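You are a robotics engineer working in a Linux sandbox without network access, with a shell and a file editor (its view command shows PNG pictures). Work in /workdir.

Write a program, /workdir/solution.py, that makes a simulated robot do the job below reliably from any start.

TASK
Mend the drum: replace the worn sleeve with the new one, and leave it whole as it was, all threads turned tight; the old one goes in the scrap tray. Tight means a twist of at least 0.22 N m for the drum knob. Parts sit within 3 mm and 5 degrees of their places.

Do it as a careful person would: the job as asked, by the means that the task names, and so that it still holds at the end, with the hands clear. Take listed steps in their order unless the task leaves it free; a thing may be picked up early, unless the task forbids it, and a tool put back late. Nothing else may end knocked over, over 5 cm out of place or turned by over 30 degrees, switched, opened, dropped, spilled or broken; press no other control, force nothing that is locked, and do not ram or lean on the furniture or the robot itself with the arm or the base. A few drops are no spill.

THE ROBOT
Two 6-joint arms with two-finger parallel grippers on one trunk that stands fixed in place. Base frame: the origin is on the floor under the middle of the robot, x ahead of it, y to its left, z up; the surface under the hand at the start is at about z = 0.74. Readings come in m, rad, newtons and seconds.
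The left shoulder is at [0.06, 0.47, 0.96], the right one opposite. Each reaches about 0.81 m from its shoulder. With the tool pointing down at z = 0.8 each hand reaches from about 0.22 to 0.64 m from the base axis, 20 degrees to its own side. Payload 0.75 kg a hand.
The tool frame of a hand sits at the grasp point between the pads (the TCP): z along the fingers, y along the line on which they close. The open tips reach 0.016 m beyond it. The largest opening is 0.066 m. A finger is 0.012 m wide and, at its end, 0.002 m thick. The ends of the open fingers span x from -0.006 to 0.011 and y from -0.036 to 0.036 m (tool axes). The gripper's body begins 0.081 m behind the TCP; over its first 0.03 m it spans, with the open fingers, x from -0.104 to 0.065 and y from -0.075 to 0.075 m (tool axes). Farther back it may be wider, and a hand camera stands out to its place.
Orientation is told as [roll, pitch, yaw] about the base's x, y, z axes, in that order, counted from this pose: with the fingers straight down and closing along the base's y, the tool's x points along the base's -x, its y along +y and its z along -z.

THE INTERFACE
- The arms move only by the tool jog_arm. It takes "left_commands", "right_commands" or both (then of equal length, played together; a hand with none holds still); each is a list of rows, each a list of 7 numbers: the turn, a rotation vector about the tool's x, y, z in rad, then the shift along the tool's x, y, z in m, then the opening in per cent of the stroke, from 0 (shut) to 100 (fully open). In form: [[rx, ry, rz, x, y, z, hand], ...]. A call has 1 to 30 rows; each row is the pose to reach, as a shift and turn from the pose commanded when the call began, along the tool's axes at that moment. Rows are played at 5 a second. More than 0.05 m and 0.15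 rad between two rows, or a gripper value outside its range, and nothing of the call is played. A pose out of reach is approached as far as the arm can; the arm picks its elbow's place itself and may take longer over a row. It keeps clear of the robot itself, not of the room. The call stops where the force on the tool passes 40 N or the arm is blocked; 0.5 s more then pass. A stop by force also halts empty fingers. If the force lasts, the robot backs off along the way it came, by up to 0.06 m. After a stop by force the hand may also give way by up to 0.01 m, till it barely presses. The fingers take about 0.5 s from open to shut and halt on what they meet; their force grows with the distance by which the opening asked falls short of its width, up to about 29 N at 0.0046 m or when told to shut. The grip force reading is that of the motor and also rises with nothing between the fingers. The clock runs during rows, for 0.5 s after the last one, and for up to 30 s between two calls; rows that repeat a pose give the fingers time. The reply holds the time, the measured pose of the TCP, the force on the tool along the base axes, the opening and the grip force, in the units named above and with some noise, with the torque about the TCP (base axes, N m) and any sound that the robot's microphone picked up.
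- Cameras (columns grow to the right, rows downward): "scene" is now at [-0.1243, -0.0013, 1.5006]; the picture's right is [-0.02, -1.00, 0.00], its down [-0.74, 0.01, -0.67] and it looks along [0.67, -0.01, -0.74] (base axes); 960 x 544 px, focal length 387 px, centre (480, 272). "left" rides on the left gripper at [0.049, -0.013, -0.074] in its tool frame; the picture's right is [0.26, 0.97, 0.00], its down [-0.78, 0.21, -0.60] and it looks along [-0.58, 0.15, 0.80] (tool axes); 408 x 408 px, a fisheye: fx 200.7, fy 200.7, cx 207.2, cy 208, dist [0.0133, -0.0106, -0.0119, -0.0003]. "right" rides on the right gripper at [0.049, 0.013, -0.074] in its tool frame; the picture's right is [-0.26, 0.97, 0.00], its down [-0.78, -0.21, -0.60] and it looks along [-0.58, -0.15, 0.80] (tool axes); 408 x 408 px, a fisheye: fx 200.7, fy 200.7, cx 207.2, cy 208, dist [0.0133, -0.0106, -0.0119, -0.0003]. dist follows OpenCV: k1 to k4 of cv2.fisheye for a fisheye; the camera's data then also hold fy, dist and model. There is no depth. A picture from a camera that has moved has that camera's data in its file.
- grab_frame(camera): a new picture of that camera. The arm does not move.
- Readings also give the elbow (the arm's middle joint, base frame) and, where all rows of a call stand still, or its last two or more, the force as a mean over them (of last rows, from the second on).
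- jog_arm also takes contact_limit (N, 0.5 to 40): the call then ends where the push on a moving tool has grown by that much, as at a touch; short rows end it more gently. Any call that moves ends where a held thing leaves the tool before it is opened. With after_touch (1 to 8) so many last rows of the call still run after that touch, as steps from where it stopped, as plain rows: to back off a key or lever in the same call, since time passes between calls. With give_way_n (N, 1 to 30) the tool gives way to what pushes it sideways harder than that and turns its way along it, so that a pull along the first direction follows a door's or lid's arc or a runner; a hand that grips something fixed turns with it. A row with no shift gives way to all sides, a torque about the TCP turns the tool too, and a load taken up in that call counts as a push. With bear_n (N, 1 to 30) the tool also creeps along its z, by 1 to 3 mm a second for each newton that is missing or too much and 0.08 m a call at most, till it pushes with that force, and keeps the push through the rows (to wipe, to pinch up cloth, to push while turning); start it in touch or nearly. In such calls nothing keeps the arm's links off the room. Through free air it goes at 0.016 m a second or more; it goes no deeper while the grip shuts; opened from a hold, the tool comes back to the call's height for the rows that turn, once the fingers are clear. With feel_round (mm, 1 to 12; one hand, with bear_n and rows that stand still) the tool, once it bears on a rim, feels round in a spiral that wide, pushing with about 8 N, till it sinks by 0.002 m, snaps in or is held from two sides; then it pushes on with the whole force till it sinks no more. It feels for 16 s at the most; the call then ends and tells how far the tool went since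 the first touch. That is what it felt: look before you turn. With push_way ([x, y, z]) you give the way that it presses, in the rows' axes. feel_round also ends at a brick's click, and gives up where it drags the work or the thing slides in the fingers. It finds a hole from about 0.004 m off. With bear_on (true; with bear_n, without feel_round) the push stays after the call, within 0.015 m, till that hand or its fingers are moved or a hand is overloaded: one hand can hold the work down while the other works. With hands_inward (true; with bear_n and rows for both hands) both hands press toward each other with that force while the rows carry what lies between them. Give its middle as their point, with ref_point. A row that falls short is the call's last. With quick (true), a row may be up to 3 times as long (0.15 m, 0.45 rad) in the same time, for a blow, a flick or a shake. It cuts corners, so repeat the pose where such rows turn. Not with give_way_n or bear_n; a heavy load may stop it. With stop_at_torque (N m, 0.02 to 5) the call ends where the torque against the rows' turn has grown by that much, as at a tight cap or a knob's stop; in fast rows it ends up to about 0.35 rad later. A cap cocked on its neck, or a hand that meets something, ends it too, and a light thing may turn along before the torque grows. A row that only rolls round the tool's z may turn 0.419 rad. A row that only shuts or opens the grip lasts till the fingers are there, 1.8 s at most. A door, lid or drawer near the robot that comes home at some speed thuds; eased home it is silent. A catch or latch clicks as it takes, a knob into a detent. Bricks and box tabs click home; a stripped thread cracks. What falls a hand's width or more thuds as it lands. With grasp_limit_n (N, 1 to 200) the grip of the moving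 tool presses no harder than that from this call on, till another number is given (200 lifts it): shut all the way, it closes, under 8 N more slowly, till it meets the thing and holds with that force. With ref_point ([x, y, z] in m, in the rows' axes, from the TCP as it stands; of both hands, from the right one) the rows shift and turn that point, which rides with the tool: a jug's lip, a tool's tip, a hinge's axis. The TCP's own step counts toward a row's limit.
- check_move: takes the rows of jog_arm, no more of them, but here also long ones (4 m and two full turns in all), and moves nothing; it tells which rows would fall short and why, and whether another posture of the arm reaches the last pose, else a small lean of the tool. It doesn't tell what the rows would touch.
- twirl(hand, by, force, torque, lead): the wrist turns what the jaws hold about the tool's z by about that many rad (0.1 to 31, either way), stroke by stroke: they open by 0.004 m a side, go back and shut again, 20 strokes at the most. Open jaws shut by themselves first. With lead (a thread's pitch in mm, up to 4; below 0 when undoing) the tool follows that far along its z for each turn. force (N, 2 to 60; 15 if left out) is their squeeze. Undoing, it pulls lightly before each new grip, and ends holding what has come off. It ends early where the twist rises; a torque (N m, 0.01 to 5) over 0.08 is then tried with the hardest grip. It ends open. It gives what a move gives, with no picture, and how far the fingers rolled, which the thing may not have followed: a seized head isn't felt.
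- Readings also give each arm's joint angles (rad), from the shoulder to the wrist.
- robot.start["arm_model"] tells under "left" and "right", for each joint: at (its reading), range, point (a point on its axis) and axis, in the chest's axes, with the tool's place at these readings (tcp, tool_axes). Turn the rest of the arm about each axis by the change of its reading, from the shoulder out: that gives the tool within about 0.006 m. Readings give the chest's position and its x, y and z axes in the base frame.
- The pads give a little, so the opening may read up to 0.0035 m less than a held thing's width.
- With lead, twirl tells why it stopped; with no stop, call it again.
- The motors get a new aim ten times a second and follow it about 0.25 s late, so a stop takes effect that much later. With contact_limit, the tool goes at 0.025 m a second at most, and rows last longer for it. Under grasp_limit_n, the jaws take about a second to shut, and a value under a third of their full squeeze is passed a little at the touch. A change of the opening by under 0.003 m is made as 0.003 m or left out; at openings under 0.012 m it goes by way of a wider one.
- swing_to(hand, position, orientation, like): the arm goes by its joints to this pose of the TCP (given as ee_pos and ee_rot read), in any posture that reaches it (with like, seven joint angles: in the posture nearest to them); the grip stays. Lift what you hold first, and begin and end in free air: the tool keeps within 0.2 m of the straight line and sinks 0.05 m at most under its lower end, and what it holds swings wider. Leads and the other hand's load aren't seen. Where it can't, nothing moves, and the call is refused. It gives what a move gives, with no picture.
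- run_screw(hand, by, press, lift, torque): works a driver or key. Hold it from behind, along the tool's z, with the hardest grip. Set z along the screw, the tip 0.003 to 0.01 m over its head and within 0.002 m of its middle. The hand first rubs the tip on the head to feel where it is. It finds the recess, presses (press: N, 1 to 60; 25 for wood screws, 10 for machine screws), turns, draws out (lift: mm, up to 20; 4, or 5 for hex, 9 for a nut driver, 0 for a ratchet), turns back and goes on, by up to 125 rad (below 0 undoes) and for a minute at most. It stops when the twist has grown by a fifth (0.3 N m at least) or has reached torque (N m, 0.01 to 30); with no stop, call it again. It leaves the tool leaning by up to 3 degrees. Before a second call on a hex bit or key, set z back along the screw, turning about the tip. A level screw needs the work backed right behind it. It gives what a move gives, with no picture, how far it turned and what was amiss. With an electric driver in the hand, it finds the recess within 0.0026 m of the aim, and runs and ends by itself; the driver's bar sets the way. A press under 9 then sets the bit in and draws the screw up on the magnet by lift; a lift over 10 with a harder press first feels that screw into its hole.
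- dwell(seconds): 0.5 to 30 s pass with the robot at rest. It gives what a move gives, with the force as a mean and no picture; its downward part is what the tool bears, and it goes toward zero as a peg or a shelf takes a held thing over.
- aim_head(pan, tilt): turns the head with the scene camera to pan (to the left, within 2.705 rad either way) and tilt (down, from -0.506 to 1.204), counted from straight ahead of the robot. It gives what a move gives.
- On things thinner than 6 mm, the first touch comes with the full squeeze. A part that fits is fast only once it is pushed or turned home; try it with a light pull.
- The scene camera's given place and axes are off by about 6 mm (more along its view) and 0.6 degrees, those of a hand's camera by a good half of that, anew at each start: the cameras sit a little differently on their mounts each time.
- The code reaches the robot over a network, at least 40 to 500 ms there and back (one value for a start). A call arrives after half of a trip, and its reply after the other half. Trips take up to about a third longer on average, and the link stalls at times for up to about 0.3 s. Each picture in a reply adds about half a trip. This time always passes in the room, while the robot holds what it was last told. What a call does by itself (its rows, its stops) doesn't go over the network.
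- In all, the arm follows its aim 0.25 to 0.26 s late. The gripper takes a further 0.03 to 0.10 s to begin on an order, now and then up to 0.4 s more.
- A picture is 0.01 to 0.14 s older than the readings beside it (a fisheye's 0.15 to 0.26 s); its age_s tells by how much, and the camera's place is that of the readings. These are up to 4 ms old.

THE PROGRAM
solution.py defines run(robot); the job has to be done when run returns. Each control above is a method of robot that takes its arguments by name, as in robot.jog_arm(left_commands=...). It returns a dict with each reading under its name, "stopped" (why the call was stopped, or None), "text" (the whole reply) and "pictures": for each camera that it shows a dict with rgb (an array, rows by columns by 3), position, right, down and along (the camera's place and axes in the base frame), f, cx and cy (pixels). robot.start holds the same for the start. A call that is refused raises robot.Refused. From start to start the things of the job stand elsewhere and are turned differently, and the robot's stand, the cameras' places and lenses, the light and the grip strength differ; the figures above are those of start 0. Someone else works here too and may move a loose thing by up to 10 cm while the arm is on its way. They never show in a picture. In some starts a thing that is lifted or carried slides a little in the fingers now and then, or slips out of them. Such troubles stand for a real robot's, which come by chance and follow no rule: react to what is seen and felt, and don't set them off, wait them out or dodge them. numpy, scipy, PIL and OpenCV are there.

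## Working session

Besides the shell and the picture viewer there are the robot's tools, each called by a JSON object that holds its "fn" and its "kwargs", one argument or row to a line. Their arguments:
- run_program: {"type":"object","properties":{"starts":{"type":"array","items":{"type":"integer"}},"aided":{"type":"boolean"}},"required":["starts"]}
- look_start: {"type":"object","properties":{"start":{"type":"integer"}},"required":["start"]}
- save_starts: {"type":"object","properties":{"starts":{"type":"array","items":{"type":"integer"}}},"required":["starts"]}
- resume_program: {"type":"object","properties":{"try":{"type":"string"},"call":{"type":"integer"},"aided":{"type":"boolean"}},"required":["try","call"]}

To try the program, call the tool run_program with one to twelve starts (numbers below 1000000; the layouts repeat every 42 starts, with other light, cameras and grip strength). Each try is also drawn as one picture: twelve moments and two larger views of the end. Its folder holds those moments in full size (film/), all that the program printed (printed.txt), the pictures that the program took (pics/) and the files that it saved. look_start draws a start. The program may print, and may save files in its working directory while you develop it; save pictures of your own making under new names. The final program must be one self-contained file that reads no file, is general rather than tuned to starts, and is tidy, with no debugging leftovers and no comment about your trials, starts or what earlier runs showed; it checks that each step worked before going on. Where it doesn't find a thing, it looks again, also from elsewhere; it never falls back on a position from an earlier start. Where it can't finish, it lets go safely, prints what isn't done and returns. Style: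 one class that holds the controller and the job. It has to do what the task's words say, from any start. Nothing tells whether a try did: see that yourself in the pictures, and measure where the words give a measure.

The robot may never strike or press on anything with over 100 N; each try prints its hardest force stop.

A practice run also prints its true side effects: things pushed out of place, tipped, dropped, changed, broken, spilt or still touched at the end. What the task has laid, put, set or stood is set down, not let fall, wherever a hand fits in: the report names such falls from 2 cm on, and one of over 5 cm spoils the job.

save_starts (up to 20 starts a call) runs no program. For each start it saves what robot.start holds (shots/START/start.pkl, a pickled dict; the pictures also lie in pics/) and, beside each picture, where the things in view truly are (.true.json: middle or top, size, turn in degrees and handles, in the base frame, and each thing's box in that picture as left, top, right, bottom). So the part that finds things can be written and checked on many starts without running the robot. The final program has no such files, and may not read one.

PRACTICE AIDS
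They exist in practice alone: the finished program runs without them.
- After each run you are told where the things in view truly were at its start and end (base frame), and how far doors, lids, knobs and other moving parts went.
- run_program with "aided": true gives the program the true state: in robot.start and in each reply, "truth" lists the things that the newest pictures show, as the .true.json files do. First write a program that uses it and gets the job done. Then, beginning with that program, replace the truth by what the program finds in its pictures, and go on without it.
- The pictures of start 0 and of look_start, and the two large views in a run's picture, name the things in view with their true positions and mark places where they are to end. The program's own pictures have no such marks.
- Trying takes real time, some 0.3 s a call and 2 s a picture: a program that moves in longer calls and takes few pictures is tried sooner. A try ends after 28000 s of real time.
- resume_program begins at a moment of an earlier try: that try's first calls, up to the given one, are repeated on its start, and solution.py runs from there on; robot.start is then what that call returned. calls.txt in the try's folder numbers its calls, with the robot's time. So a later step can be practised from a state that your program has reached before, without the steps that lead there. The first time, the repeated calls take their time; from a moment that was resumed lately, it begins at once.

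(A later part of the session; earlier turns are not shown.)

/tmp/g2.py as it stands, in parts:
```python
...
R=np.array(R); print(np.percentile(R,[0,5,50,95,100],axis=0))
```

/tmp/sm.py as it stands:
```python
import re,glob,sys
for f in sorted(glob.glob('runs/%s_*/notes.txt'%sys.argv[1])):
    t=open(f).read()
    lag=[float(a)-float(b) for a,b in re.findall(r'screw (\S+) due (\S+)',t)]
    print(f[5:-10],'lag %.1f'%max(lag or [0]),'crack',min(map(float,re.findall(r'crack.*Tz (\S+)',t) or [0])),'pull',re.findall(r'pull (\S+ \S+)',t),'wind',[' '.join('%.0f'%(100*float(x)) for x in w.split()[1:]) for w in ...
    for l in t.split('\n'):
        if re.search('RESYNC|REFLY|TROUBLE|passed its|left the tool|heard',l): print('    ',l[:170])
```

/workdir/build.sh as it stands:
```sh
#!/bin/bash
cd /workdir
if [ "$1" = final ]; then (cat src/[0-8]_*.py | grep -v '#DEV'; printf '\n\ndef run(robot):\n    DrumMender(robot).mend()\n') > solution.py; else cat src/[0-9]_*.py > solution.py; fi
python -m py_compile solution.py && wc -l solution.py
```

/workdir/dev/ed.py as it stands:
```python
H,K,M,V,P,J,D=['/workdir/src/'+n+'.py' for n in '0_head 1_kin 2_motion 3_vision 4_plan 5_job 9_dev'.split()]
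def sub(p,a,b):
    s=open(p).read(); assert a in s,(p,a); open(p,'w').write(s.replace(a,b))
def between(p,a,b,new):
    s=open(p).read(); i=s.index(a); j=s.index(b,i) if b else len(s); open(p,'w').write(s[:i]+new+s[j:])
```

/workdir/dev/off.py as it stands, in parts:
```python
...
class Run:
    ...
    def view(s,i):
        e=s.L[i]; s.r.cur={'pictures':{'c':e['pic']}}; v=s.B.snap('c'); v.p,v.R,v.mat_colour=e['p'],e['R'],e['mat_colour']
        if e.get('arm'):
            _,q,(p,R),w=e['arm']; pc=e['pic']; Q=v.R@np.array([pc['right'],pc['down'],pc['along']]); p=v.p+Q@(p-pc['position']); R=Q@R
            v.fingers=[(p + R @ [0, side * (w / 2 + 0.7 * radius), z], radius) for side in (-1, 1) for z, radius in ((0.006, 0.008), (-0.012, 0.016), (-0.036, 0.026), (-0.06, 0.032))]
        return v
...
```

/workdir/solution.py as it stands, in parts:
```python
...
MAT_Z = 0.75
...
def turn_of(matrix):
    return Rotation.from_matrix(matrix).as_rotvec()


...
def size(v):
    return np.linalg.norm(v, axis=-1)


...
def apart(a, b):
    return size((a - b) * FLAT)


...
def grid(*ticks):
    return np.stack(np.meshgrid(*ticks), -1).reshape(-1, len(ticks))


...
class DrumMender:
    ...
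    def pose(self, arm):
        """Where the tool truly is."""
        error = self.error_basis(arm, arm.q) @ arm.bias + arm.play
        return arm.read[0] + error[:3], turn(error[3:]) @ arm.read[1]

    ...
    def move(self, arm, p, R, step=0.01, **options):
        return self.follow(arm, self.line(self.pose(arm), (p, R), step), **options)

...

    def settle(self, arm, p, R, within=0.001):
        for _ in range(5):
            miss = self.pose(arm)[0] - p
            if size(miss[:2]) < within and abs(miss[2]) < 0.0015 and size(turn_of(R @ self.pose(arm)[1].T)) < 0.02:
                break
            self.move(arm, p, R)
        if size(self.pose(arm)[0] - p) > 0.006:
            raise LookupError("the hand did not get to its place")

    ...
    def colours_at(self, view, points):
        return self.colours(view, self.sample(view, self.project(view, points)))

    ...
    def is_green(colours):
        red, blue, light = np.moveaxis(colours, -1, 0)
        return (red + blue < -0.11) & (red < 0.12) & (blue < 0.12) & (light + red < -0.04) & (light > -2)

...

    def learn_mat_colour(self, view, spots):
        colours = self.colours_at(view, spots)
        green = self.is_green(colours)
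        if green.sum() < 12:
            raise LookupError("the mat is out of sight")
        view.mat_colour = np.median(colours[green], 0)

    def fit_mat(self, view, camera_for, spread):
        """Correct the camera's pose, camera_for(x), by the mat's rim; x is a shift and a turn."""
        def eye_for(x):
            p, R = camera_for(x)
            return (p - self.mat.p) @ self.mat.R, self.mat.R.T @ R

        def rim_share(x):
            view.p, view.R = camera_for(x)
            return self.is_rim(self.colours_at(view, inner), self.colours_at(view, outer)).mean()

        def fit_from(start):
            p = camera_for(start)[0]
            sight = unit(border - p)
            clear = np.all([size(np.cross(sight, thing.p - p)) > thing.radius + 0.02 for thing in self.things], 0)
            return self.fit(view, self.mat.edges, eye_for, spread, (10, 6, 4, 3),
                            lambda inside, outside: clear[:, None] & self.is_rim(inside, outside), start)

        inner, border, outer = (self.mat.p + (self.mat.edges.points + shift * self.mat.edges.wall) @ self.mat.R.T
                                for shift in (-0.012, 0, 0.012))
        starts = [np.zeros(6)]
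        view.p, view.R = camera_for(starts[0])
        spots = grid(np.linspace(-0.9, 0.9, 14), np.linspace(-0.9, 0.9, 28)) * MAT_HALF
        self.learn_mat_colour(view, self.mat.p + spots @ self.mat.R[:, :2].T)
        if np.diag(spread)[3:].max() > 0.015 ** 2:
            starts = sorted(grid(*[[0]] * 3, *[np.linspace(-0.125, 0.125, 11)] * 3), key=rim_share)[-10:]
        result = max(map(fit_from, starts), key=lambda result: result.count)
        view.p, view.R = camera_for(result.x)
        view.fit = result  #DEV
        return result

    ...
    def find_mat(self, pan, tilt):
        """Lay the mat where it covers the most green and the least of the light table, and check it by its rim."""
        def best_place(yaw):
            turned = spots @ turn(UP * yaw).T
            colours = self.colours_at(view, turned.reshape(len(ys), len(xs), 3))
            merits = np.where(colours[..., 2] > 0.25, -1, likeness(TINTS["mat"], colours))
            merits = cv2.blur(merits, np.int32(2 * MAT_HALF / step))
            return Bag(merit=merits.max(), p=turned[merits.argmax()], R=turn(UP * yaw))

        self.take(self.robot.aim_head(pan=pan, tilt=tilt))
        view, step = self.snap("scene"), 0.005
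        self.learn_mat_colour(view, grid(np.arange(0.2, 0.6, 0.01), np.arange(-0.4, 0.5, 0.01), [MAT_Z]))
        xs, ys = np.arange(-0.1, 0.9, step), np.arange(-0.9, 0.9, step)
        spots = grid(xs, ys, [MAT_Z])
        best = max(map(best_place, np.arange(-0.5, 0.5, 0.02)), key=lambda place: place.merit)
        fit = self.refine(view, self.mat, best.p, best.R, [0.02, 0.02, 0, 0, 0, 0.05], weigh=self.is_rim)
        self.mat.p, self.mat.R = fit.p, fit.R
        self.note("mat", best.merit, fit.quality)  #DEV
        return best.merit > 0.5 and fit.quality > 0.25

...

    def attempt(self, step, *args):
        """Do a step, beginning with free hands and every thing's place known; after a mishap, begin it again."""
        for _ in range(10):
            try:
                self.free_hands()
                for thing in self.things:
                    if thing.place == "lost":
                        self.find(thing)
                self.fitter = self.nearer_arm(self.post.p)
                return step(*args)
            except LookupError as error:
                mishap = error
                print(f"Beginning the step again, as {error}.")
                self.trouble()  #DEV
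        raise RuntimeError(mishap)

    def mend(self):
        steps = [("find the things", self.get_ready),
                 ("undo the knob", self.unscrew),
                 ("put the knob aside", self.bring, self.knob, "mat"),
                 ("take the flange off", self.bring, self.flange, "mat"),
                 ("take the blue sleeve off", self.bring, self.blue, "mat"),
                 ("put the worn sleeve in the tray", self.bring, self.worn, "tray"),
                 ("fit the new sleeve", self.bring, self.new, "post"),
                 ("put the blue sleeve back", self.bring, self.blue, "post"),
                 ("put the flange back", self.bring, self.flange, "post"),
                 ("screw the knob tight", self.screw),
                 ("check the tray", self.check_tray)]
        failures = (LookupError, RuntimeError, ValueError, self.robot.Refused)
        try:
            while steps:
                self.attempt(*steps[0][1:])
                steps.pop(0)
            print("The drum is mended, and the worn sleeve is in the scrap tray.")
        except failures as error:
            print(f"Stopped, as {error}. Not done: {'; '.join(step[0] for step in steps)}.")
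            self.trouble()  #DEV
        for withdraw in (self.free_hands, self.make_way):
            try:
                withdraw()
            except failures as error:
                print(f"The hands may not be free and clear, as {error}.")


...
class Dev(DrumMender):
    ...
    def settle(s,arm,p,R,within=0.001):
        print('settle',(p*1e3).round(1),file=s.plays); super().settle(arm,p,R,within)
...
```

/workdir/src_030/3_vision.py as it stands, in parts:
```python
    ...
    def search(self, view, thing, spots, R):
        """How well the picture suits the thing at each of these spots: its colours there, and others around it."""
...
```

```bash
cd /workdir; rm -rf runs/032*/pics; python /tmp/sm.py 032; cat > /tmp/st.py <<'E'
import re,glob,sys,numpy as np
np.set_printoptions(suppress=True,linewidth=200,precision=1)
arr=lambda s:np.array(s.split(),float)
for f in sorted(glob.glob('runs/%s_*/plays.txt'%sys.argv[1])):
    L=open(f).read().split('\n'); S=[]
    for i,l in enumerate(L):
        if l.startswith('settle'):
            g=arr(re.search(r'\[(.*)\]',l)[1]); e=[arr(re.search(r' p \[(.*?)\]',L[i-1])[1])-g]
            for m in L[i+1:i+6]:
                if m.startswith('settle') or not arr(re.search(r'row \[(.*?)\]',m)[1]).any(): break
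                e.append(arr(re.search(r' p \[(.*?)\]',m)[1])-g)
                if np.hypot(*e[-1][:2])<1 and abs(e[-1][2])<1.5: break
            S.append((L[i-1].split()[0],e))
    print(f,len(S),np.bincount([len(e)-1 for _,e in S]))
    for n,e in S:
        if len(e)>1 and max(np.linalg.norm(x) for x in e[1:])>float(sys.argv[2]): print('  ',n,*e)
E
python /tmp/st.py 032 4.5
```

```text
032_start1039 lag 0.8 crack -0.19 pull ['8.01 0.4', '8.72 3.0'] wind ['13 20 21 24 26 20 20 21 16', '12 22 12 15 10 22 15 19 12', '8 9 7 7 1 14 31 48 62'] work 11
032_start1047 lag 2.6 crack -0.09 pull ['8.22 6.4'] wind ['10 38 57 73'] work 18
032_start65 lag 1.6 crack -0.1 pull ['7.86 7.3'] wind ['21 41 52 77'] work 11
032_start81 lag 2.0 crack -0.08 pull ['7.64 7.7'] wind ['21 42 64 77'] work 14
runs/032_start1039/plays.txt 66 [19 12  7  5  3 20]
   35 [ 0.3  0.7 -2.2] [ 1.4 -0.7  5.2] [ 0.5 -0.3  1.6] [1.1 1.5 0.5] [-1.7  0.1 -2.9] [0.5 0.1 1.6]
   48 [-0.4  1.4 -2.8] [-1.3 -2.6  3.9] [ 1.1  0.7 -0.8]
   70 [ 1.7  2.1 -2.2] [ 0.1 -1.7  2.5] [ 0.7  0.9 -1.8] [-1.2 -1.  -1.7] [0.4 2.  2.1] [-2.5 -1.2 -3.9]
   83 [ 0.8  1.1 -2.8] [ 1.  -2.5  4.5] [0.9 0.8 2.2] [-3.   0.5 -3. ] [1.  0.7 0.9]
   171 [-0.1  0.3 -1.7] [ 0.4 -1.8  1.6] [3.4 0.3 3.8] [ 0.3 -1.7  2.8] [-1.4  0.7 -4.7] [1.3 0.7 4. ]
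   248 [ 0.8 -0.2 -1.3] [0.2 1.8 3.8] [-1.   0.  -2.6] [ 0.3 -2.7  6.1] [-2.7 -0.6 -1.9] [-1.4  0.9 -3.3]
   305 [ 1.3 -1.2  5.9] [-0.1 -0.1 -2. ] [ 1.3 -0.2  2. ] [-2.8  2.4 -4.5] [0.2 0.8 3.7] [-1.5  0.5 -2.4]
   497 [ 0.3 -0.1  3. ] [ 0.1  1.7 -3.5] [-1.1 -1.6  3. ] [ 0.1 -0.1 -2.9] [ 1.  -0.7  2.7] [ 2.2 -1.4  4.4]
   648 [ 0.  -1.4 -0.1] [ 1.2 -0.4  4.5] [-0.7  0.9 -3.7] [-1.   1.4  0.9] [ 0.6 -1.3 -0.3] [-0.4  2.6 -0.9]
   682 [ 0.  -0.1  4.4] [ 0.8  1.5 -0.7] [0.3 0.3 2. ] [-0.2 -1.1 -2.4] [2.9 1.7 3.8] [-1.7  0.1 -4.2]
   696 [-1.8 -0.6 -3.2] [0.7 0.2 6.2] [-1.3  0.8 -5.6] [-1.4 -0.1  0.1] [ 1.6 -0.8 -2.2] [0.  0.5 0.7]
   724 [-1.4  1.2 -1.6] [ 0.8 -1.1 -1.1] [-1.2 -0.7 -0.7] [-0.8  0.4  1.9] [-0.8  1.6 -4.3] [ 1.2 -1.5  3.1]
   813 [1.4 0.7 5.3] [ 1.3 -1.7  9.3] [0.7 0.3 2.8] [-0.6 -1.3  1.9] [ 0.3 -0.5  1.6] [ 0.5 -0.1  0.4]
   835 [ 0.7 -1.3  6.9] [ 0.1 -0.3  7.1] [ 0.4 -0.7  5.6] [-0.1  0.  -0.7]
   847 [ 0.4 -2.8  2.9] [-0.4  1.6 -0.7] [-1.1 -1.8  0.9] [1.3 1.2 4.6] [ 0.2  0.7 -3.3] [-1.9 -0.3 -3.6]
runs/032_start1047/plays.txt 31 [ 0 15  4  5  2  5]
   187 [ 0.  -0.6  4.6] [-0.4 -1.2 -1.7] [1.4 1.2 4.9] [1.1 0.2 0. ]
   257 [ 0.1 -0.5  0.5] [ 0.   0.3 -5.6] [  0.   -0.8 -12.5] [  0.6   0.2 -80.9]
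   332 [-0.1 -0.1 -1.2] [ 0.2 -1.  -0.8] [-1.   1.8  0.4] [ 1.2 -0.7 -0.7] [0.3 0.7 4.6] [ 0.5 -0.4 -2. ]
   412 [ -1.1  -2.3 -10.9] [-2.5 -0.6  1.5] [ 1.1 -1.3 -2.8] [0.  1.7 2.4] [2.4 0.3 4. ] [-1.   1.8 -1.2]
runs/032_start65/plays.txt 31 [ 0 14  2  4  2  9]
   27 [ 1.6 -0.3 -1.4] [0.2 0.9 4.1] [-1.  -0.6 -2.1] [0.6 0.3 3.1] [-0.2 -0.7  2.7] [-1.7 -0.4 -4.7]
   69 [ -1.5   0.2 -10.9] [-0.3  1.2  4.5] [ 0.  -1.  -6.2] [0.5 1.1 2.4] [ 0.1  0.1 -0.5]
   104 [ -0.8  -1.2 -12.2] [-0.4 -1.8  0.2] [ 0.  -1.1 -3.8] [0.9 0.1 2.5] [0.1 0.9 1.6] [-0.3 -1.6 -4.6]
   383 [ 2.4 -2.  -4. ] [-1.1  1.7  5.6] [-0.2 -0.9 -3.7] [ 0.7 -1.3 -2.1] [-0.2 -0.4  3. ] [0.4 0.4 1.1]
   422 [ 0.9 -0.5  3.8] [ 0.6  2.  -4.2] [ 0.1 -0.1  0.5]
   442 [ -1.5  -1.4 -10.2] [-0.8  0.8  5. ] [ 0.1  0.  -1.9] [ 1.  -0.6  1.2]
   469 [ 0.6  1.  11.6] [ 1.  -0.6 -3.8] [0.  0.4 2.9] [ 0.4 -1.1 -5.2] [-1.6  0.8  1.8] [ 1.5  0.3 -3.5]
   498 [-2.4  1.8  7.6] [ 0.3 -2.1 -4.8] [0.2 0.3 3.8] [-0.1  0.6  1.2]
runs/032_start81/plays.txt 31 [ 2 10  7  2  5  5]
   87 [ 0.5 -2.1  0.1] [-0.4 -0.7 -2.5] [1.1 1.2 4. ] [-0.7 -2.  -4. ] [-0.5  0.   2.2] [-0.1  0.5  1.6]
   267 [-0.8  0.4 -0.4] [-0.1  1.2 -6.7] [ 0.4 -0.2 -7.1] [-1.2 -0.1 -9.7] [  0.8   0.6 -83. ]
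   449 [0.5 1.7 7.6] [-2.3 -2.2 -4. ] [ 0.9 -0.2 -1. ]
```

```bash
cd /workdir; cat > /tmp/st2.py <<'E'
import re,sys,numpy as np
np.set_printoptions(suppress=True,linewidth=200,precision=1)
arr=lambda k,s:np.array(re.search(k+r' \[(.*?)\]',s)[1].split(),float)
for a in sys.argv[1:]:
    r,i,j=a.split(':'); q0=None; print(r)
    for l in open(f'runs/{r}/plays.txt'):
        if l[0].isdigit() and int(i)<=int(l.split()[0])<=int(j):
            aim=arr(' aim',l); q=aim-arr('aim-q',l)
            if q0 is not None: print(l.split()[0],l.split()[3],'daim',(aim-arr('a0',l)).astype(int),'dq',(q-q0).astype(int),'aim-q',(aim-q).astype(int),'p',arr(' p',l))
            q0=q
E
python /tmp/st2.py 032_start65:27:33 032_start65:469:475 032_start1039:171:177 032_start1039:497:503
```

```text
032_start65
30 2 daim [ 10 -54  18  -7  -5   5] dq [  5 -17  12  -3  -8  14] aim-q [  3 -44  -2  -2   0   2] p [352.6  -0.9 895.4]
31 2 daim [ -1  54 -16   1  11  -1] dq [ 1 11 -1 -1  5  1] aim-q [  2  -5 -15  -1   3   1] p [351.4  -2.4 889.2]
32 2 daim [ -8 -51  -1   6   0  -6] dq [ -4   2 -18   4  16  -6] aim-q [ -2 -57   3   1 -13   1] p [353.   -1.5 894.4]
33 1 daim [ 8 -2 22 -7 -8  8] dq [ 2 -7 12 -3 -8  4] aim-q [  4 -50   5  -2 -13   3] p [352.2  -2.5 894. ]
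032_start65
472 3 daim [ -7  61   2   5  -6 -10] dq [ -3  25   5   5  -9 -19] aim-q [ -1 -13   7   0  -8   2] p [354.7  -1.3 889.7]
473 2 daim [ 10 -55   3  -8  -2   9] dq [  5 -15   7  -7  -4   5] aim-q [  2 -48   0   1  -4   3] p [353.7  -0.3 896.4]
474 2 daim [-9 53  0  8  1  0] dq [ -3   8  12   3 -10   2] aim-q [ -3  -6 -12   4   7   1] p [354.1  -1.8 888.3]
475 2 daim [  9 -52 -14   0   7  -6] dq [  3  -6 -12   4  12  -1] aim-q [  2 -50 -14   0   2  -4] p [352.1   0.1 895.3]
032_start1039
174 2 daim [  9 -51   0  -7   1  -4] dq [  6   2 -15  -6   9  -5] aim-q [  0 -57   2   1  -5  -3] p [541.5 163.2 898.8]
175 1 daim [-10  -2  10   8  -6  -1] dq [-8 -1 -4  7 -2 -8] aim-q [  0 -56  16   0  -9   5] p [544.5 165.3 901. ]
176 1 daim [10 -1  8 -8 -2  6] dq [ 7 -4 10 -4 -4  5] aim-q [  1 -52   6  -2  -5   6] p [541.4 163.3 900. ]
177 2 daim [-9 52  2  6  0  1] dq [-4  8  9  3  1  5] aim-q [-3 -9 -3  1 -6  1] p [539.7 165.7 892.5]
032_start1039
500 2 daim [-9 53  2 11 -1 -9] dq [-4  5 11  5 -9 -4] aim-q [-2 -7 -4  4 -2 -2] p [540.  164.8 901.5]
501 2 daim [  9 -52 -17   1  10   1] dq [  4 -14   5   6  -5  -1] aim-q [  2 -43 -23  -2  11   0] p [538.8 161.5 908. ]
502 2 daim [-9 55 -5 -6  4  5] dq [ -2  16 -11  -6   6   4] aim-q [ -4  -9 -12  -2   5   1] p [540.  163.  902.1]
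503 2 daim [  0 -53   1   7   1  -7] dq [  0  -2 -13   2  12   0] aim-q [ -4 -57   2   2  -7  -5] p [540.9 162.4 907.7]
```

```bash
cd /workdir; python - <<'E'
exec(open('dev/ed.py').read())
between(M,"    def settle","        if size(self.pose(arm)[0] - p) > 0.006:",'''    def settle(self, arm, p, R, within=0.001):
        """Friction ends each move a little off: repeat it till one ends near enough, asking less as the tries go on."""
        for ease in 1 + (np.arange(10) / 6) ** 2:
            p0, R0 = self.pose(arm)
            if max(apart(p0, p) / within, abs(p0[2] - p[2]) / 0.0015, size(turn_of(R @ R0.T)) / 0.02) < ease:
                return
            self.move(arm, p, R)
''')
between(V,"    def learn_mat_colour","    def fit_mat",'''    def learn_mat_colour(self, view, spots):
        """Take the mat's colour in this picture from the green ones of these spots; False if they are too few."""
        colours = self.colours_at(view, spots)
        green = self.is_green(colours)
        if green.sum() < 12:
            return False
        view.mat_colour = np.median(colours[green], 0)
        return True

''')
sub(V,"""        self.learn_mat_colour(view, self.mat.p + spots @ self.mat.R[:, :2].T)
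""","""        if not self.learn_mat_colour(view, self.mat.p + spots @ self.mat.R[:, :2].T):
            raise LookupError("the mat is out of sight")
""")
sub(V,"""        self.learn_mat_colour(view, grid(np.arange(0.2, 0.6, 0.01), np.arange(-0.4, 0.5, 0.01), [MAT_Z]))
""","""        if not self.learn_mat_colour(view, grid(np.arange(0.2, 0.6, 0.01), np.arange(-0.4, 0.5, 0.01), [MAT_Z])):
            return False
""")
sub(J,"def attempt(self, step, *args):","def attempt(self, name, step, *args):")
sub(J,'print(f"Beginning the step again, as {error}.")','print(f"An attempt to {name} failed, as {error}.")')
sub(J,"self.attempt(*steps[0][1:])","self.attempt(*steps[0])")
E
./build.sh final; awk 'length>120' solution.py; python /tmp/g2.py 0 | tail -12; python -c "print([2016+l for l in (0,2,4,5,6,7,9,11,12,14,16,17)])"
```

```text
1304 solution.py
11 True [-6. -3.] 0.2 [0.69 0.43] q0.59 post 1 0.86/0.82 scra 13 0.81/0.79 new  3 0.76/0.91 |1.00 0.85 10 |1.00 0.49 6
35 True [-5. -6.] -0.2 [0.58 0.43] q0.56 post 3 0.83/0.85 scra 2 0.97/0.88 new  3 0.71/0.96 |1.00 0.48 10 |1.00 0.28 10
421 True [-26. -22.] 0.2 [0.66 0.46] q0.63 post 2 0.90/0.90 new  2 0.64/0.95 |0.99 0.85 27 |0.97 0.37 10
445 True [-2. -6.] 0.5 [0.67 0.61] q0.63 post 1 0.85/0.88 scra 0 0.90/0.96 new  1 0.65/0.94 |1.00 0.77 7 |1.00 0.22 16
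447 True [-10.  13.] 0.5 [0.73 0.45] q0.83 post 0 0.86/0.85 scra 15 0.85/0.80 new  2 0.62/0.95 |0.99 0.65 11 |1.00 0.51 12
455 True [14. 23.] -0.8 [0.64 0.42] q0.57 post 2 0.83/0.86 scra 2 0.93/0.86 new  2 0.58/0.95 |0.97 0.76 27 |1.00 0.17 11
[[-25.96 -23.48  -1.24   0.58   0.35   0.57]
 [-14.56 -13.31  -0.77   0.62   0.43   0.58]
 [ -1.86  -0.92   0.09   0.76   0.57   0.62]
 [ 16.95  13.55   0.68   0.81   0.75   0.66]
 [ 22.95  23.4    1.1    0.82   0.85   0.76]]
[2016, 2018, 2020, 2021, 2022, 2023, 2025, 2027, 2028, 2030, 2032, 2033]
```

{"fn": "run_program", "kwargs": {
  "starts": [2016,2018,2020,2021,2022,2023,2025,2027,2028,2030,2032,2033]
}}

```text
start 2016: the program ran to its end; ended at 846 s after 519 calls; force stops 0; side effects: none; picture: runs/033_start2016/film.png
truly, at the start (base frame, m): drum setting post middle [0.355, 0.092, 0.816], turned -106.0 degrees; wide steel flange middle [0.355, 0.092, 0.779], turned -106.0 degrees; new sleeve middle [0.487, 0.281, 0.769], turned -104.0 degrees; blue fine sleeve middle [0.355, 0.092, 0.839], turned -106.0 degrees; thick alloy flange middle [0.355, 0.092, 0.864], turned -106.0 degrees; drum knob middle [0.355, 0.092, 0.88], turned -106.0 degrees; worn sleeve middle [0.355, 0.092, 0.801], turned -106.0 degrees; scrap tray top [0.486, -0.165, 0.754], turned -88.0 degrees; scrap tray middle [0.486, -0.165, 0.764], turned -88.0 degrees; sanding drum parts board middle [0.416, 0.082, 0.745], turned -88.0 degrees
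truly, at the end (base frame, m): drum setting post middle [0.359, 0.088, 0.816], turned -107.0 degrees; wide steel flange middle [0.359, 0.088, 0.779], turned -108.0 degrees; new sleeve middle [0.359, 0.087, 0.801], turned -132.0 degrees; blue fine sleeve middle [0.359, 0.087, 0.839], turned -110.0 degrees; thick alloy flange middle [0.359, 0.088, 0.863], turned -107.0 degrees; drum knob middle [0.359, 0.088, 0.88], turned -27.0 degrees; worn sleeve middle [0.481, -0.167, 0.773], turned -111.0 degrees; scrap tray top [0.486, -0.165, 0.754], turned -88.0 degrees
The drum is mended, and the worn sleeve is in the scrap tray.

start 2018: the program ran to its end; ended at 798 s after 494 calls; force stops 0; side effects: none; picture: runs/033_start2018/film.png
truly, at the start (base frame, m): drum setting post middle [0.321, 0.175, 0.816], turned -104.0 degrees; wide steel flange middle [0.321, 0.175, 0.779], turned -104.0 degrees; new sleeve middle [0.453, 0.18, 0.769], turned 23.0 degrees; blue fine sleeve middle [0.321, 0.175, 0.839], turned -104.0 degrees; thick alloy flange middle [0.321, 0.175, 0.864], turned -104.0 degrees; drum knob middle [0.321, 0.175, 0.88], turned -104.0 degrees; worn sleeve middle [0.321, 0.175, 0.801], turned -104.0 degrees; scrap tray top [0.443, -0.163, 0.754], turned -92.0 degrees; sanding drum parts board middle [0.39, 0.088, 0.745], turned -92.0 degrees; scrap tray middle [0.443, -0.163, 0.764], turned -92.0 degrees; blue work t-shirt middle [0.712, 0.429, 0.784], its own corners (two of the hem, then the upper outer ends) [[0.618, 0.421, 0.743], [0.722, 0.447, 0.742], [0.631, 0.301, 0.752], [0.643, 0.489, 0.741]], the middle of its top edge [0.822, 0.397, 0.745], 12% lying open
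truly, at the end (base frame, m): drum setting post middle [0.325, 0.171, 0.816], turned -104.0 degrees; wide steel flange middle [0.325, 0.171, 0.779], turned -104.0 degrees; new sleeve middle [0.324, 0.17, 0.801], turned 8.0 degrees; blue fine sleeve middle [0.325, 0.171, 0.839], turned -104.0 degrees; thick alloy flange middle [0.325, 0.171, 0.863], turned -103.0 degrees; drum knob middle [0.325, 0.171, 0.88], turned -41.0 degrees; worn sleeve middle [0.443, -0.165, 0.773], turned -126.0 degrees; scrap tray top [0.443, -0.164, 0.754], turned -92.0 degrees
The drum is mended, and the worn sleeve is in the scrap tray.

start 2020: the program ran to its end; ended at 708 s after 519 calls; force stops 0; side effects: none; picture: runs/033_start2020/film.png
truly, at the start (base frame, m): drum setting post middle [0.428, 0.126, 0.816], turned -141.0 degrees; wide steel flange middle [0.428, 0.126, 0.779], turned -141.0 degrees; new sleeve middle [0.41, 0.282, 0.769], turned -74.0 degrees; blue fine sleeve middle [0.428, 0.126, 0.839], turned -141.0 degrees; thick alloy flange middle [0.428, 0.126, 0.864], turned -141.0 degrees; drum knob middle [0.428, 0.126, 0.88], turned -141.0 degrees; worn sleeve middle [0.428, 0.126, 0.801], turned -141.0 degrees; scrap tray top [0.42, -0.049, 0.754], turned -93.0 degrees; scrap tray middle [0.42, -0.049, 0.764], turned -93.0 degrees; sanding drum parts board middle [0.372, 0.204, 0.745], turned -93.0 degrees; sanding drum leaflet middle [0.694, 0.103, 0.873], turned -92.0 degrees
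truly, at the end (base frame, m): drum setting post middle [0.431, 0.123, 0.816], turned -144.0 degrees; wide steel flange middle [0.431, 0.124, 0.779], turned -144.0 degrees; new sleeve middle [0.43, 0.124, 0.801], turned -93.0 degrees; blue fine sleeve middle [0.43, 0.124, 0.839], turned -147.0 degrees; thick alloy flange middle [0.431, 0.123, 0.863], turned -147.0 degrees; drum knob middle [0.431, 0.123, 0.88], turned -85.0 degrees; worn sleeve middle [0.419, -0.048, 0.773], turned -175.0 degrees; scrap tray top [0.42, -0.049, 0.754], turned -93.0 degrees; sanding drum parts board middle [0.373, 0.203, 0.745], turned -93.0 degrees
The drum is mended, and the worn sleeve is in the scrap tray.

start 2021: the program ran to its end; ended at 656 s after 496 calls; force stops 0; side effects: none; picture: runs/033_start2021/film.png
truly, at the start (base frame, m): drum setting post middle [0.424, 0.152, 0.816], turned -76.0 degrees; wide steel flange middle [0.424, 0.152, 0.779], turned -76.0 degrees; new sleeve middle [0.424, 0.356, 0.769], turned -7.0 degrees; blue fine sleeve middle [0.424, 0.152, 0.839], turned -76.0 degrees; thick alloy flange middle [0.424, 0.152, 0.864], turned -76.0 degrees; drum knob middle [0.424, 0.152, 0.88], turned -76.0 degrees; worn sleeve middle [0.424, 0.152, 0.801], turned -76.0 degrees; scrap tray top [0.423, -0.027, 0.754], turned -86.0 degrees; scrap tray middle [0.423, -0.027, 0.764], turned -86.0 degrees; sanding drum parts board middle [0.345, 0.219, 0.745], turned -86.0 degrees; sanding drum leaflet middle [0.663, 0.056, 0.873], turned -87.0 degrees
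truly, at the end (base frame, m): drum setting post middle [0.428, 0.15, 0.816], turned -77.0 degrees; wide steel flange middle [0.428, 0.15, 0.779], turned -76.0 degrees; new sleeve middle [0.428, 0.149, 0.801], turned -30.0 degrees; blue fine sleeve middle [0.428, 0.149, 0.839], turned -75.0 degrees; thick alloy flange middle [0.428, 0.149, 0.863], turned -80.0 degrees; drum knob middle [0.428, 0.15, 0.88], turned -2.0 degrees; worn sleeve middle [0.424, -0.028, 0.773], turned -86.0 degrees; scrap tray top [0.423, -0.027, 0.754], turned -86.0 degrees; sanding drum parts board middle [0.346, 0.218, 0.745], turned -86.0 degrees
The drum is mended, and the worn sleeve is in the scrap tray.

start 2022: the program ran to its end; ended at 672 s after 528 calls; force stops 0; side effects: none; picture: runs/033_start2022/film.png
truly, at the start (base frame, m): drum setting post middle [0.361, 0.127, 0.816], turned -130.0 degrees; wide steel flange middle [0.361, 0.127, 0.779], turned -130.0 degrees; new sleeve middle [0.292, 0.348, 0.769], turned -94.0 degrees; blue fine sleeve middle [0.361, 0.127, 0.839], turned -130.0 degrees; thick alloy flange middle [0.361, 0.127, 0.864], turned -130.0 degrees; drum knob middle [0.361, 0.127, 0.88], turned -130.0 degrees; worn sleeve middle [0.361, 0.127, 0.801], turned -130.0 degrees; scrap tray top [0.436, -0.074, 0.754], turned -89.0 degrees; scrap tray middle [0.436, -0.074, 0.764], turned -89.0 degrees; sanding drum parts board middle [0.371, 0.174, 0.745], turned -89.0 degrees
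truly, at the end (base frame, m): drum setting post middle [0.365, 0.123, 0.816], turned -130.0 degrees; wide steel flange middle [0.365, 0.123, 0.779], turned -130.0 degrees; new sleeve middle [0.365, 0.123, 0.801], turned -115.0 degrees; blue fine sleeve middle [0.365, 0.122, 0.839], turned -130.0 degrees; thick alloy flange middle [0.365, 0.123, 0.863], turned -128.0 degrees; drum knob middle [0.365, 0.123, 0.88], turned 80.0 degrees; worn sleeve middle [0.436, -0.076, 0.773], turned -174.0 degrees; scrap tray top [0.437, -0.075, 0.754], turned -89.0 degrees; sanding drum parts board middle [0.372, 0.173, 0.745], turned -89.0 degrees
The drum is mended, and the worn sleeve is in the scrap tray.

start 2023: the program ran to its end; ended at 705 s after 505 calls; force stops 0; side effects: none; picture: runs/033_start2023/film.png
truly, at the start (base frame, m): drum setting post middle [0.317, 0.21, 0.816], turned -38.0 degrees; wide steel flange middle [0.317, 0.21, 0.779], turned -38.0 degrees; new sleeve middle [0.383, 0.416, 0.769], turned -94.0 degrees; blue fine sleeve middle [0.317, 0.21, 0.839], turned -38.0 degrees; thick alloy flange middle [0.317, 0.21, 0.864], turned -38.0 degrees; drum knob middle [0.317, 0.21, 0.88], turned -38.0 degrees; worn sleeve middle [0.317, 0.21, 0.801], turned -38.0 degrees; scrap tray top [0.374, -0.064, 0.754], turned -90.0 degrees; scrap tray middle [0.374, -0.064, 0.764], turned -90.0 degrees; sanding drum parts board middle [0.313, 0.185, 0.745], turned -90.0 degrees; sanding drum leaflet middle [0.663, 0.072, 0.873], turned -96.0 degrees
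truly, at the end (base frame, m): drum setting post middle [0.321, 0.207, 0.816], turned -39.0 degrees; wide steel flange middle [0.321, 0.207, 0.779], turned -39.0 degrees; new sleeve middle [0.321, 0.207, 0.801], turned -131.0 degrees; blue fine sleeve middle [0.32, 0.207, 0.839], turned -36.0 degrees; thick alloy flange middle [0.32, 0.207, 0.863], turned -39.0 degrees; drum knob middle [0.321, 0.207, 0.88], turned 35.0 degrees; worn sleeve middle [0.372, -0.071, 0.773], turned -5.0 degrees; scrap tray top [0.374, -0.065, 0.754], turned -90.0 degrees; sanding drum parts board middle [0.314, 0.184, 0.745], turned -90.0 degrees
The drum is mended, and the worn sleeve is in the scrap tray.

start 2025: the program ran to its end; ended at 675 s after 504 calls; force stops 0; side effects: none; picture: runs/033_start2025/film.png
truly, at the start (base frame, m): drum setting post middle [0.336, 0.125, 0.816], turned -47.0 degrees; wide steel flange middle [0.336, 0.125, 0.779], turned -47.0 degrees; new sleeve middle [0.361, 0.293, 0.769], turned 34.0 degrees; blue fine sleeve middle [0.336, 0.125, 0.839], turned -47.0 degrees; thick alloy flange middle [0.336, 0.125, 0.864], turned -47.0 degrees; drum knob middle [0.336, 0.125, 0.88], turned -47.0 degrees; worn sleeve middle [0.336, 0.125, 0.801], turned -47.0 degrees; scrap tray top [0.432, -0.191, 0.754], turned -92.0 degrees; sanding drum parts board middle [0.382, 0.061, 0.745], turned -92.0 degrees; scrap tray middle [0.432, -0.191, 0.764], turned -92.0 degrees; sanding drum leaflet middle [0.741, -0.099, 0.873], turned -93.0 degrees
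truly, at the end (base frame, m): drum setting post middle [0.338, 0.122, 0.816], turned -48.0 degrees; wide steel flange middle [0.338, 0.122, 0.779], turned -47.0 degrees; new sleeve middle [0.338, 0.122, 0.801], turned 115.0 degrees; blue fine sleeve middle [0.338, 0.122, 0.839], turned -46.0 degrees; thick alloy flange middle [0.338, 0.122, 0.863], turned -42.0 degrees; drum knob middle [0.338, 0.122, 0.88], turned 19.0 degrees; worn sleeve middle [0.431, -0.19, 0.773], turned -110.0 degrees; scrap tray top [0.432, -0.191, 0.754], turned -92.0 degrees; scrap tray middle [0.432, -0.191, 0.764], turned -92.0 degrees
The drum is mended, and the worn sleeve is in the scrap tray.

start 2027: the program ran to its end; ended at 721 s after 507 calls; force stops 0; side effects: none; picture: runs/033_start2027/film.png
truly, at the start (base frame, m): drum setting post middle [0.343, 0.173, 0.816], turned -99.0 degrees; wide steel flange middle [0.343, 0.173, 0.779], turned -99.0 degrees; new sleeve middle [0.503, 0.31, 0.769], turned 15.0 degrees; blue fine sleeve middle [0.343, 0.173, 0.839], turned -99.0 degrees; thick alloy flange middle [0.343, 0.173, 0.864], turned -99.0 degrees; drum knob middle [0.343, 0.173, 0.88], turned -99.0 degrees; worn sleeve middle [0.343, 0.173, 0.801], turned -99.0 degrees; scrap tray top [0.459, -0.075, 0.754], turned -88.0 degrees; scrap tray middle [0.459, -0.075, 0.764], turned -88.0 degrees; sanding drum parts board middle [0.391, 0.173, 0.745], turned -88.0 degrees
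truly, at the end (base frame, m): drum setting post middle [0.348, 0.169, 0.816], turned -99.0 degrees; wide steel flange middle [0.348, 0.169, 0.779], turned -101.0 degrees; new sleeve middle [0.347, 0.168, 0.801], turned -13.0 degrees; blue fine sleeve middle [0.347, 0.168, 0.839], turned -103.0 degrees; thick alloy flange middle [0.347, 0.169, 0.863], turned -94.0 degrees; drum knob middle [0.348, 0.169, 0.88], turned -13.0 degrees; worn sleeve middle [0.459, -0.077, 0.773], turned 0.0 degrees; scrap tray top [0.459, -0.076, 0.754], turned -88.0 degrees
The drum is mended, and the worn sleeve is in the scrap tray.

start 2028: the program ran to its end; ended at 755 s after 522 calls; force stops 0; side effects: none; picture: runs/033_start2028/film.png
truly, at the start (base frame, m): drum setting post middle [0.412, 0.203, 0.816], turned -135.0 degrees; wide steel flange middle [0.412, 0.203, 0.779], turned -135.0 degrees; new sleeve middle [0.398, 0.459, 0.769], turned 7.0 degrees; blue fine sleeve middle [0.412, 0.203, 0.839], turned -135.0 degrees; thick alloy flange middle [0.412, 0.203, 0.864], turned -135.0 degrees; drum knob middle [0.412, 0.203, 0.88], turned -135.0 degrees; worn sleeve middle [0.412, 0.203, 0.801], turned -135.0 degrees; scrap tray top [0.491, -0.063, 0.754], turned -91.0 degrees; scrap tray middle [0.491, -0.063, 0.764], turned -91.0 degrees; sanding drum parts board middle [0.437, 0.189, 0.745], turned -91.0 degrees
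truly, at the end (base frame, m): drum setting post middle [0.417, 0.2, 0.816], turned -136.0 degrees; wide steel flange middle [0.417, 0.2, 0.779], turned -136.0 degrees; new sleeve middle [0.417, 0.2, 0.801], turned -22.0 degrees; blue fine sleeve middle [0.417, 0.2, 0.839], turned -139.0 degrees; thick alloy flange middle [0.417, 0.2, 0.863], turned -133.0 degrees; drum knob middle [0.417, 0.2, 0.88], turned -76.0 degrees; worn sleeve middle [0.491, -0.062, 0.773], turned -171.0 degrees; scrap tray top [0.491, -0.063, 0.754], turned -91.0 degrees
The drum is mended, and the worn sleeve is in the scrap tray.

start 2030: the program ran to its end; ended at 630 s after 494 calls; force stops 0; side effects: none; picture: runs/033_start2030/film.png
truly, at the start (base frame, m): drum setting post middle [0.384, 0.21, 0.816], turned -112.0 degrees; wide steel flange middle [0.384, 0.21, 0.779], turned -112.0 degrees; new sleeve middle [0.347, 0.481, 0.769], turned -41.0 degrees; blue fine sleeve middle [0.384, 0.21, 0.839], turned -112.0 degrees; thick alloy flange middle [0.384, 0.21, 0.864], turned -112.0 degrees; drum knob middle [0.384, 0.21, 0.88], turned -112.0 degrees; worn sleeve middle [0.384, 0.21, 0.801], turned -112.0 degrees; scrap tray top [0.421, -0.039, 0.754], turned -94.0 degrees; scrap tray middle [0.421, -0.039, 0.764], turned -94.0 degrees; sanding drum parts board middle [0.379, 0.215, 0.745], turned -94.0 degrees
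truly, at the end (base frame, m): drum setting post middle [0.389, 0.208, 0.816], turned -112.0 degrees; wide steel flange middle [0.388, 0.207, 0.779], turned -110.0 degrees; new sleeve middle [0.388, 0.207, 0.801], turned -77.0 degrees; blue fine sleeve middle [0.388, 0.208, 0.839], turned -120.0 degrees; thick alloy flange middle [0.388, 0.208, 0.863], turned -115.0 degrees; drum knob middle [0.389, 0.208, 0.88], turned -136.0 degrees; worn sleeve middle [0.412, -0.037, 0.773], turned -71.0 degrees; scrap tray top [0.421, -0.039, 0.754], turned -94.0 degrees; sanding drum parts board middle [0.38, 0.214, 0.745], turned -94.0 degrees
The drum is mended, and the worn sleeve is in the scrap tray.

start 2032: the program ran to its end; ended at 904 s after 561 calls; force stops 0; side effects: none; picture: runs/033_start2032/film.png
truly, at the start (base frame, m): drum setting post middle [0.388, 0.088, 0.816], turned -108.0 degrees; wide steel flange middle [0.388, 0.088, 0.779], turned -108.0 degrees; new sleeve middle [0.552, 0.071, 0.769], turned -57.0 degrees; blue fine sleeve middle [0.388, 0.088, 0.839], turned -108.0 degrees; thick alloy flange middle [0.388, 0.088, 0.864], turned -108.0 degrees; drum knob middle [0.388, 0.088, 0.88], turned -108.0 degrees; worn sleeve middle [0.388, 0.088, 0.801], turned -108.0 degrees; scrap tray top [0.483, -0.184, 0.754], turned -91.0 degrees; sanding drum parts board middle [0.428, 0.067, 0.745], turned -91.0 degrees; scrap tray middle [0.483, -0.184, 0.764], turned -91.0 degrees
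truly, at the end (base frame, m): drum setting post middle [0.392, 0.085, 0.816], turned -108.0 degrees; wide steel flange middle [0.392, 0.085, 0.779], turned -108.0 degrees; new sleeve middle [0.392, 0.085, 0.801], turned -93.0 degrees; blue fine sleeve middle [0.393, 0.085, 0.839], turned -108.0 degrees; thick alloy flange middle [0.392, 0.085, 0.863], turned -108.0 degrees; drum knob middle [0.392, 0.085, 0.88], turned -133.0 degrees; worn sleeve middle [0.482, -0.184, 0.773], turned -167.0 degrees; scrap tray top [0.483, -0.184, 0.754], turned -91.0 degrees
The drum is mended, and the worn sleeve is in the scrap tray.

start 2033: the program ran to its end; ended at 705 s after 546 calls; force stops 0; side effects: none; picture: runs/033_start2033/film.png
truly, at the start (base frame, m): drum setting post middle [0.412, 0.284, 0.816], turned -95.0 degrees; wide steel flange middle [0.412, 0.284, 0.779], turned -95.0 degrees; new sleeve middle [0.446, 0.147, 0.769], turned 108.0 degrees; blue fine sleeve middle [0.412, 0.284, 0.839], turned -95.0 degrees; thick alloy flange middle [0.412, 0.284, 0.864], turned -95.0 degrees; drum knob middle [0.412, 0.284, 0.88], turned -95.0 degrees; worn sleeve middle [0.412, 0.284, 0.801], turned -95.0 degrees; scrap tray top [0.495, -0.034, 0.754], turned -93.0 degrees; scrap tray middle [0.495, -0.034, 0.764], turned -93.0 degrees; sanding drum parts board middle [0.449, 0.219, 0.745], turned -93.0 degrees
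truly, at the end (base frame, m): drum setting post middle [0.417, 0.283, 0.816], turned -97.0 degrees; wide steel flange middle [0.417, 0.283, 0.779], turned -96.0 degrees; new sleeve middle [0.417, 0.283, 0.801], turned 118.0 degrees; blue fine sleeve middle [0.417, 0.283, 0.839], turned -96.0 degrees; thick alloy flange middle [0.417, 0.283, 0.863], turned -97.0 degrees; drum knob middle [0.417, 0.283, 0.88], turned -13.0 degrees; worn sleeve middle [0.494, -0.035, 0.773], turned -151.0 degrees; scrap tray top [0.495, -0.034, 0.754], turned -93.0 degrees; sanding drum parts board middle [0.45, 0.219, 0.745], turned -93.0 degrees
The drum is mended, and the worn sleeve is in the scrap tray.
```

```bash
cd /workdir; cp solution.py dev/solution_033.py; rm -rf src_033; cp -r src src_033; rm -rf runs/033*/pics runs/032*/log.pkl; python -c "print([3024+l for l in (18,22,26,29,30,32,33,34,37,38)])"
```

```text
[3042, 3046, 3050, 3053, 3054, 3056, 3057, 3058, 3061, 3062]
```

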